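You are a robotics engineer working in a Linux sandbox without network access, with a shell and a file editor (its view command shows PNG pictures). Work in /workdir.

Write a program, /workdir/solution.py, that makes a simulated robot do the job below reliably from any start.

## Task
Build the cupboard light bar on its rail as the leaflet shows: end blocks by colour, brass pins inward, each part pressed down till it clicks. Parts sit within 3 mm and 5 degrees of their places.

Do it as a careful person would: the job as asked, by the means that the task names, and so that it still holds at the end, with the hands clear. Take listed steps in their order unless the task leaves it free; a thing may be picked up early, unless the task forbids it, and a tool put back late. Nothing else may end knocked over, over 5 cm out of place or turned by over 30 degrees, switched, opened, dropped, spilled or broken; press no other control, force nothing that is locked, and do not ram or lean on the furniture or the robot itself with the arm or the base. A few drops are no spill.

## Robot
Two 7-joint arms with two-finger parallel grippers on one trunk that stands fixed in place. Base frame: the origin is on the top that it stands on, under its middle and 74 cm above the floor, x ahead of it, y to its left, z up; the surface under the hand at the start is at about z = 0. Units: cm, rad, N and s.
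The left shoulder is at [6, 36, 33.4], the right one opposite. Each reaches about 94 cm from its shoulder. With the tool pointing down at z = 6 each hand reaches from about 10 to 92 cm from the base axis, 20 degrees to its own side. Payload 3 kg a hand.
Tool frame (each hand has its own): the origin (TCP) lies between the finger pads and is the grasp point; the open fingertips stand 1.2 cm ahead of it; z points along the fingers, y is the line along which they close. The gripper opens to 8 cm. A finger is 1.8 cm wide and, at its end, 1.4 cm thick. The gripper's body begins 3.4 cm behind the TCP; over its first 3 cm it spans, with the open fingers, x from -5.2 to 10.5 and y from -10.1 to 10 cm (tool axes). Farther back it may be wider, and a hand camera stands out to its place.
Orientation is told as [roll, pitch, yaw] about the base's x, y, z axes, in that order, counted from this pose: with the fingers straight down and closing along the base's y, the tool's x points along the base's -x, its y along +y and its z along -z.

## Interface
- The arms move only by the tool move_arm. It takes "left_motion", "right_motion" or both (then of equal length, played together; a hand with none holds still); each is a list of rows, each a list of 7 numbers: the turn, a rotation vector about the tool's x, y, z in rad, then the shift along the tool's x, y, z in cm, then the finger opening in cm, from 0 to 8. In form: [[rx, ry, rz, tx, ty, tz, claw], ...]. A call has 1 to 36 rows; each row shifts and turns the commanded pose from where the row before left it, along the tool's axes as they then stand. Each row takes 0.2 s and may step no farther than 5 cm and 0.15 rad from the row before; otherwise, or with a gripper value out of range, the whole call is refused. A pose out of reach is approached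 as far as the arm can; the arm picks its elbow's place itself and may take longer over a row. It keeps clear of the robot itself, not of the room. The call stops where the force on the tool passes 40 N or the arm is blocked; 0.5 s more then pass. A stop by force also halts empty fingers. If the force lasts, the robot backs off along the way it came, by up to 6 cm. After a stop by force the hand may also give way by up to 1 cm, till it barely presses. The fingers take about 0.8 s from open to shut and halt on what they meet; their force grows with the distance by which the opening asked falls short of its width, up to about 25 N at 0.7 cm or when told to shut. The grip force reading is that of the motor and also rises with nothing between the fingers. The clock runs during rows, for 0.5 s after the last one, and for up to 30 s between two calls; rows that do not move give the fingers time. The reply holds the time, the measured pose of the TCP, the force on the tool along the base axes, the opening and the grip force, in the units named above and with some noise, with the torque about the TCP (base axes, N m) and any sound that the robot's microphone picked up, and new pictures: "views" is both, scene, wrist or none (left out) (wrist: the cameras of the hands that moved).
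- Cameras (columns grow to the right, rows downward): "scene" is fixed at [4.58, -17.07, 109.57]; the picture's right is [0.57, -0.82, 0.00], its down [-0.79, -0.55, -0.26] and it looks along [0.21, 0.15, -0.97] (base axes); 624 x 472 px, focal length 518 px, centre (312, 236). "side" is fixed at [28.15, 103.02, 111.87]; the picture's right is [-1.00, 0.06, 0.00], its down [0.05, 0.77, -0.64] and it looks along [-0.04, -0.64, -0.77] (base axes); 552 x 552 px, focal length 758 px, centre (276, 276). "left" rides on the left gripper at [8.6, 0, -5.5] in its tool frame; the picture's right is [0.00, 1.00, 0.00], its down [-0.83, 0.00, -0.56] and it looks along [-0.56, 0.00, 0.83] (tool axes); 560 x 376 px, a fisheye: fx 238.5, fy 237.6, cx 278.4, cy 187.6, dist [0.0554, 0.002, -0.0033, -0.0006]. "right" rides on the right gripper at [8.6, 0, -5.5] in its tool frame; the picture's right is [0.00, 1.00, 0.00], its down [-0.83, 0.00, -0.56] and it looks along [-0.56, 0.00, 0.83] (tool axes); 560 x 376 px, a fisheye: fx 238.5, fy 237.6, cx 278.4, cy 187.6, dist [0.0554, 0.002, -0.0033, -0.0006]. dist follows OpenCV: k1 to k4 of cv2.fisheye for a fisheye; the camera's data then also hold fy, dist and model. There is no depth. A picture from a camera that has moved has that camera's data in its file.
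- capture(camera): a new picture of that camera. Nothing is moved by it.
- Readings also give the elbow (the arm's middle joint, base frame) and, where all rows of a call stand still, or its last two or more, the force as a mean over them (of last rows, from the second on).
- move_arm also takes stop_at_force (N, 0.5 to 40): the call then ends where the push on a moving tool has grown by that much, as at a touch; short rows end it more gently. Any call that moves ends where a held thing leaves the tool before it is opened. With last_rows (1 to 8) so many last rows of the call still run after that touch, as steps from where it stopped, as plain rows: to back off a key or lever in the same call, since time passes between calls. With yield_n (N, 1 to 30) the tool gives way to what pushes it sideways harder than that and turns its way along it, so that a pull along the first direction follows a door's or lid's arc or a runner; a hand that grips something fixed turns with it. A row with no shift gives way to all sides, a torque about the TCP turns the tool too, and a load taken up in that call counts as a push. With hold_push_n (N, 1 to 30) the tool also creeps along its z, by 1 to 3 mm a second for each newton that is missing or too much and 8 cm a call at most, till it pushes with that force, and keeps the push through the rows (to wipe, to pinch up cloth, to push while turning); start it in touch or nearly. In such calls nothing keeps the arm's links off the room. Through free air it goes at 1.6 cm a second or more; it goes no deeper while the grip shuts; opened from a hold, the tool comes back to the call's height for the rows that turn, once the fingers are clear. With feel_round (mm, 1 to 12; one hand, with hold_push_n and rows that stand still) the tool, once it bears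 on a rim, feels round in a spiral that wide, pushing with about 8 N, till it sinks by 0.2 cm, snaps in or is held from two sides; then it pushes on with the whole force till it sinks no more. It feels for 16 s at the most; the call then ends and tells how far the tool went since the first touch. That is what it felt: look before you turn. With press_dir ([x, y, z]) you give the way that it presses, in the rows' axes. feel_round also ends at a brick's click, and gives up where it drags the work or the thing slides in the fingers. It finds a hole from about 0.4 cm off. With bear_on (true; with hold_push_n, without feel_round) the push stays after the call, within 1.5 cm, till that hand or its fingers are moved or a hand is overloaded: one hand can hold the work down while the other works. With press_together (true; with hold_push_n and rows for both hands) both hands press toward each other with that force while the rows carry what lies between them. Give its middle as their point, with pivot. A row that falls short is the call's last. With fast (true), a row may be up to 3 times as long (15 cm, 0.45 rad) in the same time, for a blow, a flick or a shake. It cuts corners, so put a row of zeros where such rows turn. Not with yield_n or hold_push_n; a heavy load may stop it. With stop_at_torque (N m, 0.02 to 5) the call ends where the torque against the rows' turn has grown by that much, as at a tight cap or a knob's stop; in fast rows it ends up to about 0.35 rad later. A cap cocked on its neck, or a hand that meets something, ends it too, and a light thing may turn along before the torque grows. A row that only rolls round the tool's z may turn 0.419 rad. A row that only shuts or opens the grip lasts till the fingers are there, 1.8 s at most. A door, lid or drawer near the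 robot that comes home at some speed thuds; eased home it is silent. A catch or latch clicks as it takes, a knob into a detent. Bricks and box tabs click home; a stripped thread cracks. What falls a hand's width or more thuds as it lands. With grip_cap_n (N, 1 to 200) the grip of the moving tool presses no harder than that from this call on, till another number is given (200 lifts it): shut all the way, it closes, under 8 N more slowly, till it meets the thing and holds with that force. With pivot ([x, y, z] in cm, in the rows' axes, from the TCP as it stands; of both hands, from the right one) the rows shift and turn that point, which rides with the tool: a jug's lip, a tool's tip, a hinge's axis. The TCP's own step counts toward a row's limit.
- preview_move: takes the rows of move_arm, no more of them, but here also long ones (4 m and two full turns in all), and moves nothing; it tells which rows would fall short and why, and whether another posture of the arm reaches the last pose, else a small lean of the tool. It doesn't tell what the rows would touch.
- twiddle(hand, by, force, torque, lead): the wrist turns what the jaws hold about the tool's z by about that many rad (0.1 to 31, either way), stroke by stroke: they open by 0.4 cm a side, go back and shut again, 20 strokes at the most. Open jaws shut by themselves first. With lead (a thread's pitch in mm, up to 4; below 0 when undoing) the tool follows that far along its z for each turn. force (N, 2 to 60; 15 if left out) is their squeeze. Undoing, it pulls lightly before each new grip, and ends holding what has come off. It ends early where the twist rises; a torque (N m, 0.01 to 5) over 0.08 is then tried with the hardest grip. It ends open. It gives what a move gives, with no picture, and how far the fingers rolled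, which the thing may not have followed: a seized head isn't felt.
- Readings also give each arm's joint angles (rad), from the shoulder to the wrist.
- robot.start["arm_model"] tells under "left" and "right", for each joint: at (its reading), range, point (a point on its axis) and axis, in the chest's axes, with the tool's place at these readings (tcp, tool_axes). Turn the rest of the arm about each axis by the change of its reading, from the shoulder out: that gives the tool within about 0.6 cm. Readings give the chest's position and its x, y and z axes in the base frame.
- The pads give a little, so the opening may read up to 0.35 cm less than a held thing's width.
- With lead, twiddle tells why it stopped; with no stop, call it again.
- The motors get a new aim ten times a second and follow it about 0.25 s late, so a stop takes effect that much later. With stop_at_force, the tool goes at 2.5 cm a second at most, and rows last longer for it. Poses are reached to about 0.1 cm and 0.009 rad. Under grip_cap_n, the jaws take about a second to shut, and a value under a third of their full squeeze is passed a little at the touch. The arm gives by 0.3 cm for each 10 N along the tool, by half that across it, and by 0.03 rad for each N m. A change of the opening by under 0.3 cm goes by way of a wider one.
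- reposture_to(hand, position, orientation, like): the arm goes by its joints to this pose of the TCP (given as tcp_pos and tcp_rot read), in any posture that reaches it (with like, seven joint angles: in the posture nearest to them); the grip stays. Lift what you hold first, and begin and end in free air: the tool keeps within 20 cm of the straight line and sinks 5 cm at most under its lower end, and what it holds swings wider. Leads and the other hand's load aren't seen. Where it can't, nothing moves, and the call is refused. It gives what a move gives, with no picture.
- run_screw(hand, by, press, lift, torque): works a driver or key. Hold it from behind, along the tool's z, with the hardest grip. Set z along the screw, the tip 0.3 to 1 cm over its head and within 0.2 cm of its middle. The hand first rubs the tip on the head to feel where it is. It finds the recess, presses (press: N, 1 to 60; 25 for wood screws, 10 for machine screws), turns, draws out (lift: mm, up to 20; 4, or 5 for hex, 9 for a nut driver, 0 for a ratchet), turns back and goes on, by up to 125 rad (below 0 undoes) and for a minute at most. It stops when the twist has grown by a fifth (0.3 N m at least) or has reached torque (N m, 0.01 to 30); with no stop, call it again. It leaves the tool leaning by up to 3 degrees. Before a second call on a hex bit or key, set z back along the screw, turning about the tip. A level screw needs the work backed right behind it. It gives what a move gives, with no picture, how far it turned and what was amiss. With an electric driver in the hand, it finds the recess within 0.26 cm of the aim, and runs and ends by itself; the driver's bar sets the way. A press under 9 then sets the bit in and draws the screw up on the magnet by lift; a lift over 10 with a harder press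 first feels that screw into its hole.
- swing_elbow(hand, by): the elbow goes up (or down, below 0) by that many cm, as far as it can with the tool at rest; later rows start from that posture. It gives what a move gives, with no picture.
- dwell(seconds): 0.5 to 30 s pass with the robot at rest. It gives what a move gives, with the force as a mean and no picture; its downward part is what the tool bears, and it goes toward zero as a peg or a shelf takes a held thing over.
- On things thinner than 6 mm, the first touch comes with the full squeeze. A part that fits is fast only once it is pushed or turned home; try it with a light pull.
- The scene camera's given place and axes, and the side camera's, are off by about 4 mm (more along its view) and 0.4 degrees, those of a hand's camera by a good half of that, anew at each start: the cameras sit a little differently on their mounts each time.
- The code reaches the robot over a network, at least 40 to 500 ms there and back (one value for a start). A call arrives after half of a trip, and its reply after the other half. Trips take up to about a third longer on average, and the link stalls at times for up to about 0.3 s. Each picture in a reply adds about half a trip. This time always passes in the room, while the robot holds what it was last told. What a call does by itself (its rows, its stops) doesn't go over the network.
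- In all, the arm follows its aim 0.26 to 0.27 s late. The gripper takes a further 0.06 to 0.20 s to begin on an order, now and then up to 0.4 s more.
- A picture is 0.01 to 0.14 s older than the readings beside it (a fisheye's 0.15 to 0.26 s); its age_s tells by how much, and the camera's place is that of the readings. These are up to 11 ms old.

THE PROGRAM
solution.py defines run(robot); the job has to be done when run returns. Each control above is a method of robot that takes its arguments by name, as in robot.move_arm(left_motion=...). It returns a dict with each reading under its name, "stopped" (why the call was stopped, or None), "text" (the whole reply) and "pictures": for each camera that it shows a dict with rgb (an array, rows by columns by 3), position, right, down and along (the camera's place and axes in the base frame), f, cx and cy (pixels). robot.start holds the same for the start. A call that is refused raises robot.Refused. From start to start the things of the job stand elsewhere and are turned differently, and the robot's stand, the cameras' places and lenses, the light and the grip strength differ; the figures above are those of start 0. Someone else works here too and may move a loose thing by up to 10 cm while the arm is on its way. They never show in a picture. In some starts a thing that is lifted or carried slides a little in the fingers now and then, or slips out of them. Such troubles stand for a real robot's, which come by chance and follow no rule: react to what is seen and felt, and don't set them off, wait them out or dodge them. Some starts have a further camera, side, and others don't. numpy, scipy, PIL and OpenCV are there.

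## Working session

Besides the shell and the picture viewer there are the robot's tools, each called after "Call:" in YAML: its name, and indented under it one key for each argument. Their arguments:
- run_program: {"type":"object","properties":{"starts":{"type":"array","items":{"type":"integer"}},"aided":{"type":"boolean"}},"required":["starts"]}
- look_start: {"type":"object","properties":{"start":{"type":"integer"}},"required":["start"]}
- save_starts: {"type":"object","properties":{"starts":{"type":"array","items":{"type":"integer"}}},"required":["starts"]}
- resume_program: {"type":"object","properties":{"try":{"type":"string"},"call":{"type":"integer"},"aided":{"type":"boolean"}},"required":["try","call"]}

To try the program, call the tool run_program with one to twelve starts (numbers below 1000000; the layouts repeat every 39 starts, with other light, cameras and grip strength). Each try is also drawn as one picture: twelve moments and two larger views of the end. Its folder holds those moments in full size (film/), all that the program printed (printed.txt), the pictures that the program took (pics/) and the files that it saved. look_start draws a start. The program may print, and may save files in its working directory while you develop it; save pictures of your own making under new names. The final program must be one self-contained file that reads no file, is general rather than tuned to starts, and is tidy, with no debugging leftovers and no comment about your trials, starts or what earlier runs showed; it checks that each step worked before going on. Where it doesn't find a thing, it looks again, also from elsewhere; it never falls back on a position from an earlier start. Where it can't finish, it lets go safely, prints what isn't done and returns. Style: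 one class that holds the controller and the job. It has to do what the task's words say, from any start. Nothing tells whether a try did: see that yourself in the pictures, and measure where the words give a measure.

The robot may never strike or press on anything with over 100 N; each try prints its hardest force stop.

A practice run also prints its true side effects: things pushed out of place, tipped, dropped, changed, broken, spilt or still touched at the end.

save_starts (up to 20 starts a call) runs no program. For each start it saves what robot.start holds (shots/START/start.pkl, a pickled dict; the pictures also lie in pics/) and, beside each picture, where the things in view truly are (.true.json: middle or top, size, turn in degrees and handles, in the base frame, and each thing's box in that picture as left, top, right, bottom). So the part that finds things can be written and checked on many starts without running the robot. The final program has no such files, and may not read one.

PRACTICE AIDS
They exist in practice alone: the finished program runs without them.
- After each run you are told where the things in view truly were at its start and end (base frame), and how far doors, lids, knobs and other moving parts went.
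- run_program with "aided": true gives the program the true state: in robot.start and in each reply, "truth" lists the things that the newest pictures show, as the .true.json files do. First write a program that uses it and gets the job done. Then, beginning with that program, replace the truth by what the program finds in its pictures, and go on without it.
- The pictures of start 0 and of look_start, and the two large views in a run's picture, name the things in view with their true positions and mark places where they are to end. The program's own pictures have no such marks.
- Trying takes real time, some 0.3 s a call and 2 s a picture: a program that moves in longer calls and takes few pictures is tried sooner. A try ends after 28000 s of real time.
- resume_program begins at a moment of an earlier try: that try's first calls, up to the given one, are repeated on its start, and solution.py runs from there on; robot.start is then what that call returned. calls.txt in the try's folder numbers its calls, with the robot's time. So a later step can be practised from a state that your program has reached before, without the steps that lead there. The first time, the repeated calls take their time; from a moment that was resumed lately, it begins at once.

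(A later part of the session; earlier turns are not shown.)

```bash
cd /workdir/dev; wc -l *.py; cat motion.py
```

```text
    42 base.py
    21 build.py
    29 cal2.py
    31 cal3.py
    18 cal4.py
    24 cal5.py
    30 cal6.py
    22 cal7.py
    53 calib.py
    48 dbg.py
   110 exp3.py
    12 gaps.py
    28 h_fine.py
    31 h_survey.py
   250 job.py
    23 kin.py
   336 motion.py
   198 plan.py
    19 replay.py
   482 sight.py
  1157 sol_v1_debug.py
    40 tclose.py
    45 toss.py
    56 tplan.py
    32 tsight.py
     9 ttumb.py
    58 util.py
   118 vis.py
    17 z1.py
    31 z2.py
    25 z3.py
     7 z4.py
     3 z5.py
    10 z6.py
    10 zclose.py
    11 zlooks.py
     9 zover.py
     8 zview.py
  3453 total
from itertools import chain, islice, product
from types import SimpleNamespace

import cv2
import numpy as np
from scipy import ndimage
from scipy.spatial.transform import Rotation

HANDS = ('left', 'right')
SIDE = {'left': 1, 'right': -1}
DOWN = np.diag([-1., 1., -1., 1.])
CAMERA = np.array([8.6, 0, -5.5])
CLUTTER_HEIGHT = 29.0
CELL = 0.5

HAND_BALLS = np.array(
    [(0, y, -5.5, 2.2) for y in np.linspace(-8.1, 8.1, 7)]
    + [(0, y, -8.7, 2.7) for y in np.linspace(-7.5, 7.5, 5)]
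    + [(x, y, -4.2, 0.85) for x in (-1.2, 1.2) for y in (-9.5, 9.5)]
    + [(-3.7, 0, -5.5, 2.0), (-3.7, 0, -7.2, 2.0), (9, 0, -6.2, 2.1), (5.5, 0, -8, 1.2),
       (0, -5.3, -13, 3.6), (0, 0, -13, 4.5), (0, 0, -19, 4.6), (0, 0, -25, 4.6)])
FINGER_BALLS = np.array([(-0.3, 0.7, 0.5, 0.75), (0.3, 0.7, 0.5, 0.75), (0, 0.8, -0.7, 1.0), (0, 1.5, -2.3, 1.2)])
WRIST_BALLS = np.array([(0, -6, -7, 5), (0, 6, -7, 5), (8, 0, -6, 3), (0, -2, -14, 6), (0, 0, -20, 5), (0, 0, -25, 5)])
# Between which two joints, how far along, how far aside along the sixth joint's axis, and the radius.
ARM_BALLS = ((1, 2, 0.5, 0, 7), (1, 2, 1, 0, 7), (3, 3, 0, 0, 7.5), (3, 4, 0.3, 0, 7), (3, 4, 0.55, 0, 6),
             (3, 4, 0.78, 4, 5), (4, 4, 0, 0, 6), (4, 4, 0, 6.5, 4))
POSTURES = np.array([(0, 0.3, 0, 2.3, 0, 0.6)] + [np.multiply(q, (s, 1, s, 1, s, 1)) for s in (1, -1) for q in (
    (0.6, 0.5, -0.6, 2.3, 0.4, 0.6), (1.2, 0.9, -1.1, 2.4, 0.9, 0.9), (1.4, 1.3, -1.4, 2.5, 1.3, 1.2))])


def pose(x=0., y=0., z=0., roll=0., pitch=0., yaw=0.):
    values = np.stack(np.broadcast_arrays(x, y, z, roll, pitch, yaw), -1).astype(float)
    out = np.zeros(values.shape[:-1] + (4, 4))
    out[..., :3, :3] = Rotation.from_euler('xyz', values[..., 3:].reshape(-1, 3)).as_matrix().reshape(out[..., :3, :3].shape)
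    out[..., :3, 3], out[..., 3, 3] = values[..., :3], 1
    return out


def apply(frame, points):
    return points @ np.swapaxes(frame[..., :3, :3], -1, -2) + frame[..., None, :3, 3]


def heading(frame):
    return np.arctan2(frame[..., 1, 0], frame[..., 0, 0])


def wrap(angle):
    return (angle + np.pi) % (2 * np.pi) - np.pi


def raised(frame, by):
    return pose(z=by) @ frame


def require(condition, otherwise):
    if not condition:
        raise RuntimeError(otherwise)


def debug(*args):
    pass


class Motion:
    def __init__(self, robot):
        self.robot = robot
        self.reply = robot.start
        self.arms = {hand: self.read_arm(hand) for hand in HANDS}
        for hand, arm in self.arms.items():
            arm.rest = self.postures(hand, (pose(30, 50 * SIDE[hand], 55) @ DOWN)[None])[0][0]
        self.aim = {hand: self.tool(hand) for hand in HANDS}
        self.opening = {hand: 8.0 for hand in HANDS}
        self.busy = None
        self.wall = 60.0
        self.field = None
        self.clicked = False

    def read_arm(self, hand):
        model = self.reply['arm_model'][hand]
        chest = pose(*self.reply['chest position'])
        chest[:3, :3] = np.transpose(self.reply['chest axes'])
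        tool = pose(*model['tcp'])
        tool[:3, :3] = np.transpose(model['tool_axes'])
        axes = np.array(model['axis']) @ chest[:3, :3].T
        axes /= np.linalg.norm(axes, axis=1, keepdims=True)
        low, high = np.transpose(model['range'])
        return SimpleNamespace(at=np.array(model['at']), low=low, high=high, axes=axes,
                               points=apply(chest, np.array(model['point'])), tool=chest @ tool)

    def tool(self, hand):
        return pose(*self.reply[hand + '_tcp_pos'], *self.reply[hand + '_tcp_rot']) @ DOWN

    def joints(self, hand):
        return np.array(self.reply[hand + '_joint angles'])

    def forward(self, hand, q):
        arm = self.arms[hand]
        frame = np.tile(np.eye(4), (len(q), 1, 1))
        points, axes = [], []
        for point, axis, angle in zip(arm.points, arm.axes, (q - arm.at).T):
            points.append(frame[:, :3, :3] @ point + frame[:, :3, 3])
            axes.append(frame[:, :3, :3] @ axis)
            step = np.tile(np.eye(4), (len(q), 1, 1))
            step[:, :3, :3] = Rotation.from_rotvec(angle[:, None] * axis).as_matrix()
            step[:, :3, 3] = point - step[:, :3, :3] @ point
            frame = frame @ step
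        return frame @ arm.tool, np.stack(points, 1), np.stack(axes, 1)

    def inverse(self, hand, q, goal, steps):
        arm = self.arms[hand]
        for step in range(steps + 1):
            tool, points, axes = self.forward(hand, q)
            turn = Rotation.from_matrix(goal[..., :3, :3] @ tool[:, :3, :3].transpose(0, 2, 1)).as_rotvec()
            error = np.hstack([(goal[..., :3, 3] - tool[:, :3, 3]) / 30, turn])
            if step == steps:
                return q, np.linalg.norm(error, axis=1) < 0.004
            jacobian = np.dstack([np.cross(axes, tool[:, None, :3, 3] - points) / 30, axes])
            change = (jacobian @ np.linalg.solve(jacobian.transpose(0, 2, 1) @ jacobian + 1e-4 * np.eye(6), error[..., None]))[..., 0]
            change /= np.maximum(1, abs(change).max(1, keepdims=True) / 0.4)
            q = np.clip(q + change, arm.low + 0.02, arm.high - 0.02)

    def postures(self, hand, goals):
        arm = self.arms[hand]
        goals = np.repeat(goals, len(POSTURES), 0)
        bearing = np.arctan2(*(goals[:, 1::-1, 3] - arm.points[0, 1::-1]).T)
        middle = (arm.low[6] + arm.high[6]) / 2
        q = np.zeros((len(goals), 7))
        q[:, :6] = np.tile(POSTURES, (len(goals) // len(POSTURES), 1))
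        q[:, 0] += bearing * arm.axes[0, 2]
        tool, _, axes = self.forward(hand, q)
        q[:, 6] = middle + wrap((heading(goals @ DOWN) - heading(tool @ DOWN)) * np.sign(axes[:, 6, 2]) - middle)
        return self.inverse(hand, np.clip(q, arm.low, arm.high), goals, 14)

    def follow(self, hand, q, path):
        track, good = [], True
        for index in range(path.shape[-3]):
            q, reached = self.inverse(hand, q, path[..., index, :, :], 3)
            track.append(q)
            good = good & reached
        return np.stack(track, 1), good

    def strain(self, hand, q):
        arm = self.arms[hand]
        margin = np.minimum(q - arm.low, arm.high - q)
        margin[..., 3] = np.minimum(margin[..., 3] * 2, q[..., 3] - 0.55)
        twist = 0.3 * abs(q[..., 4]) + 0.8 * q[..., 2] ** 2 + 5 * np.maximum(0, abs(q[..., 2]) - 1.6)
        return 2 * (np.maximum(0, 0.35 - margin).max(-1) / 0.25) ** 2 + 4 * np.maximum(0, q[..., 3] - 2.7) + twist

    def hand_balls(self, tool, opening):
        balls = np.vstack([FINGER_BALLS, FINGER_BALLS * (1, -1, 1, 1), HAND_BALLS])
        slide = np.outer(np.repeat((0.5, -0.5, 0), (len(FINGER_BALLS), len(FINGER_BALLS), len(HAND_BALLS))), (0, 1, 0))
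        return apply(tool, balls[:, :3] + np.multiply.outer(opening, slide)), balls[:, 3]

    def arm_balls(self, hand, q):
        tool, points, axes = self.forward(hand, q)
        centres = np.stack([points[:, a] * (1 - s) + points[:, b] * s + axes[:, 5] * aside for a, b, s, aside, _ in ARM_BALLS], 1)
        shoulder = points[:, 1:2] + (0, 0, 1.5) + axes[:, 1:2] * ((-6.1,), (6.1,))
        return (np.concatenate([shoulder, centres, apply(tool, WRIST_BALLS[:, :3])], 1),
                np.r_[8.6, 8.6, [ball[-1] for ball in ARM_BALLS], WRIST_BALLS[:, 3]])

    def room_gap(self, points):
        if self.field is None:
            gap = points[..., 2] - CLUTTER_HEIGHT
        else:
            cells = np.moveaxis((points - self.corner) / CELL, -1, 0)
            gap = ndimage.map_coordinates(self.field, cells, order=1, mode='nearest')
            gap = np.maximum(gap, points[..., 2] - CLUTTER_HEIGHT)
        return np.minimum(gap, self.wall - points[..., 0])

    def body_gap(self, points):
        x, y, z = np.moveaxis(points, -1, 0)
        gaps = [np.hypot(x, y) - 3.8, np.maximum(np.maximum(x - 7.8, abs(y) - 3.2), z - 5)]
        for arm in self.arms.values():
            bx, by, bz = arm.points[0]
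            gaps += [np.hypot(np.hypot(x - bx, y - by), np.maximum(0, z - top)) - radius for top, radius in ((12.5, 10.4), (bz, 7))]
        return np.min(gaps, 0)

    def hand_gaps(self, tool, opening):
        centres, radii = self.hand_balls(tool, opening)
        return (self.room_gap(centres) - radii).min(-1), (self.body_gap(centres) - radii).min(-1)

    def gaps(self, hand, q, opening, with_hand=True):
        """How far the arm in these postures keeps from the room, and from the robot with its other arm at rest."""
        flat, other = q.reshape(-1, 7), HANDS[hand == 'left']
        room, body = self.hand_gaps(self.forward(hand, flat)[0], opening) if with_hand else (np.inf, np.inf)
        centres, radii = self.arm_balls(hand, flat)
        links, fore = slice(2, 10), slice(6, 10)
        room = np.minimum(room, (np.minimum(self.room_gap(centres[:, links]), centres[:, links, 2]) - radii[links]).min(-1))
        body = np.minimum(body, (self.body_gap(centres[:, fore]) - radii[fore]).min(-1))
        body = np.minimum(body, (np.linalg.norm(centres[..., :2], axis=-1) - 3.8 - radii)[:, links].min(-1))
        apart = np.linalg.norm(centres[:, :, None] - self.arm_balls(other, self.arms[other].rest[None])[0], axis=-1) - radii - radii[:, None]
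        return room.reshape(q.shape[:-1]), np.minimum(body, apart.min((1, 2))).reshape(q.shape[:-1])

    def rows(self, hand, path, step, turn_step=0.14):
        rows, now = [], self.aim[hand]
        for goal in path:
            turn = Rotation.from_matrix(now[:3, :3].T @ goal[:3, :3]).as_rotvec()
            shift = goal[:3, 3] - now[:3, 3]
            count = int(max(np.linalg.norm(shift) / step, np.linalg.norm(turn) / turn_step)) + 1
            for index in range(count):
                axes = now[:3, :3] @ Rotation.from_rotvec(turn * index / count).as_matrix()
                rows.append([*(turn / count).tolist(), *(shift @ axes / count).tolist(), self.opening[hand]])
            now = goal
        return rows

    def note(self, reply):
        self.reply = reply
        sounds = str(reply.get('heard'))
        if 'snap' in sounds or 'pop' in sounds:
            self.clicked = sounds.rfind('snap') > sounds.rfind('pop')
        debug(self, reply)

    def move(self, hand, path, step=4.0, rest=0, **options):
        """Takes the tool through these poses on straight lines; tells whether it got to the last."""
        rows = self.rows(hand, path, step) + [[0.] * 6 + [self.opening[hand]]] * rest
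        for first in range(0, len(rows), 36):
            self.note(self.robot.move_arm(**{hand + '_motion': rows[first:first + 36]}, views='none', **options))
            if self.reply['stopped'] or 'out of reach' in self.reply['text']:
                self.aim[hand] = self.tool(hand)
                return False
        self.aim[hand] = path[-1] if len(path) else self.aim[hand]
        return True

    def set_fingers(self, hand, opening):
        self.opening[hand] = float(min(opening, 8))
        self.move(hand, [], rest=2)

    def feel_for_seat(self, hand):
        """Pushes straight down and feels round in a small spiral till what the hand holds sinks in."""
        self.move(hand, [], rest=3, hold_push_n=20, feel_round=4, press_dir=(-self.aim[hand][2, :3]).tolist())
        self.aim[hand] = self.tool(hand)

    def can_follow(self, hand, path):
        rows = self.rows(hand, path, np.inf, np.inf)
        return 'fall short' not in self.robot.preview_move(**{hand + '_motion': rows})['text']

    def reposture(self, hand, goal, like):
        angles = Rotation.from_matrix((goal @ DOWN)[:3, :3]).as_euler('xyz')
        try:
            self.note(self.robot.reposture_to(hand=hand, position=goal[:3, 3].tolist(), orientation=angles.tolist(), like=like.tolist()))
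        except self.robot.Refused as error:
            debug(self, error)
            return False
        self.aim[hand] = self.tool(hand) if self.reply['stopped'] else goal
        return True

    def glide(self, hand, path):
        """Like move, for an empty hand in free air, but only if the arm can follow."""
        arrived = self.can_follow(hand, path) and self.move(hand, path)
        require(not self.reply.get('stopped'), 'the arm was stopped on its way')
        return arrived

    def swing(self, hand, q):
        """Goes to a posture on a straight line of the joints; tells whether the arm could."""
        line = self.forward(hand, np.linspace(self.joints(hand), q, 16))[0]
        if not self.reposture(hand, line[-1], q):
            return self.glide(hand, line[1:])
        require(not self.reply['stopped'], 'the arm was stopped on its way')
        return True

    def settle(self, hand, goal):
        """A short, exact step; going by the joints leaves less offset than going by rows."""
        if self.reposture(hand, goal, self.inverse(hand, self.joints(hand)[None], goal, 5)[0][0]):
            return
        self.move(hand, [goal], step=1, rest=2)
        for _ in range(3):
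            self.move(hand, [pose(*0.7 * (goal - self.tool(hand))[:3, 3]) @ self.aim[hand]])

    def rises(self, hand, q, room):
        """This posture and those straight above it to which the hand can rise with so much room, and their heights."""
        tool = self.forward(hand, q[None])[0][0]
        stops, lifts = [q], [0]
        for lift in np.subtract((12, 22, CLUTTER_HEIGHT + 7, CLUTTER_HEIGHT + 16), tool[2, 3]):
            if lift > 2:
                track, good = self.follow(hand, stops[-1][None], raised(tool, np.linspace(lifts[-1], lift, 6)))
                if not good[0] or self.gaps(hand, track, self.opening[hand])[0].min() < room:
                    break
                stops.append(track[0, -1])
                lifts.append(lift)
        return np.array(stops), np.array(lifts)

    def way(self, hand, start, goal):
        """A clear way between two postures: straight up by so much, by the joints through these stops, and straight down."""
        room, body = (gap.min() - 0.3 for gap in self.gaps(hand, np.stack([start, goal]), self.opening[hand]))

        def price(sources, targets):
            line = np.linspace(sources[:, None], targets, 30, axis=2)
            free, apart = (gap.min(-1) for gap in self.gaps(hand, line, self.opening[hand]))
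            free = np.minimum(free, self.forward(hand, line.reshape(-1, 7))[0][:, 2, 3].reshape(line.shape[:3]).min(-1) - 4)
            cost = 20 * np.maximum(0, 3 - free) + 20 * np.maximum(0, -apart) + abs(line[:, :, 0] - line[:, :, -1]).max(-1) / 4
            return np.where((free > min(room, 1)) & (apart > min(body, 0) - 1), cost, np.inf)

        (ups, up), (downs, down) = self.rises(hand, start, min(room, 0.3)), self.rises(hand, goal, min(room, 0.3))
        vias = self.arms[hand].rest + np.outer((0, -0.6, -1.2, 0.6), np.eye(7)[0]) * SIDE[hand] * self.arms[hand].axes[0, 2]
        vias[:, 6] = (start[6] + goal[6]) / 2
        cost = np.dstack([price(ups, downs), price(ups, vias)[:, None] + price(downs, vias) + 1.5]) + (up[:, None, None] + down[:, None]) / 30
        if np.isfinite(cost.min()):
            first, last, via = np.unravel_index(cost.argmin(), cost.shape)
            return up[first], [*vias[max(via - 1, 0):via], downs[last]], down[last]

    def travel(self, hand, goal):
        """Takes an empty hand to a posture, over all that stands in the way; tells whether there was a way."""
        if self.busy not in (None, hand):
            self.park(self.busy)
        way = self.way(hand, self.joints(hand), goal)
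        debug(self, 'way', hand, goal, way)
        if not way:
            return False
        up, stops, down = way
        self.busy = hand
        return ((not up or self.move(hand, [raised(self.aim[hand], up)])) and all(self.swing(hand, q) for q in stops)
                and (not down or self.glide(hand, [raised(self.aim[hand], -down)])))

    def park(self, hand):
        self.busy = hand
        if not self.travel(hand, self.arms[hand].rest):
            self.move(hand, [raised(self.aim[hand], max(0, CLUTTER_HEIGHT + 12 - self.aim[hand][2, 3]))])
            self.swing(hand, self.arms[hand].rest)
        self.busy = None

    def vantage(self, eye, facing):
        """A hand and a posture that put its camera near this point, looking down; None if there is none."""
        choices = list(product((0, 0.8, -0.8, 1.6, -1.6), (0, 5, 10), (0, 6, -6)))
        turn, dx, dy = np.transpose(choices)
        dx = dx * np.sign(35 - eye[0])
        goals = pose(eye[0] + dx, eye[1] + dy, eye[2], pitch=-0.35, yaw=facing + turn) @ DOWN @ pose(*-CAMERA)
        best = (np.inf,)
        for hand in HANDS:
            q, good = self.postures(hand, goals)
            room, body = self.gaps(hand, q, 8)
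            cost = 2 * abs(turn) + np.hypot(dx, dy) / 3 + np.maximum(0, -goals[:, 1, 3] * SIDE[hand]) / 5
            cost = np.repeat(cost, len(POSTURES)) + self.strain(hand, q) - SIDE[hand] * np.clip(eye[1], -20, 20) / 20
            cost[~good | (room < 2.5) | (body < 2)] = np.inf
            if cost.min() < best[0]:
                best = (cost.min(), hand, q[cost.argmin()])
        return best[1:] or None
```

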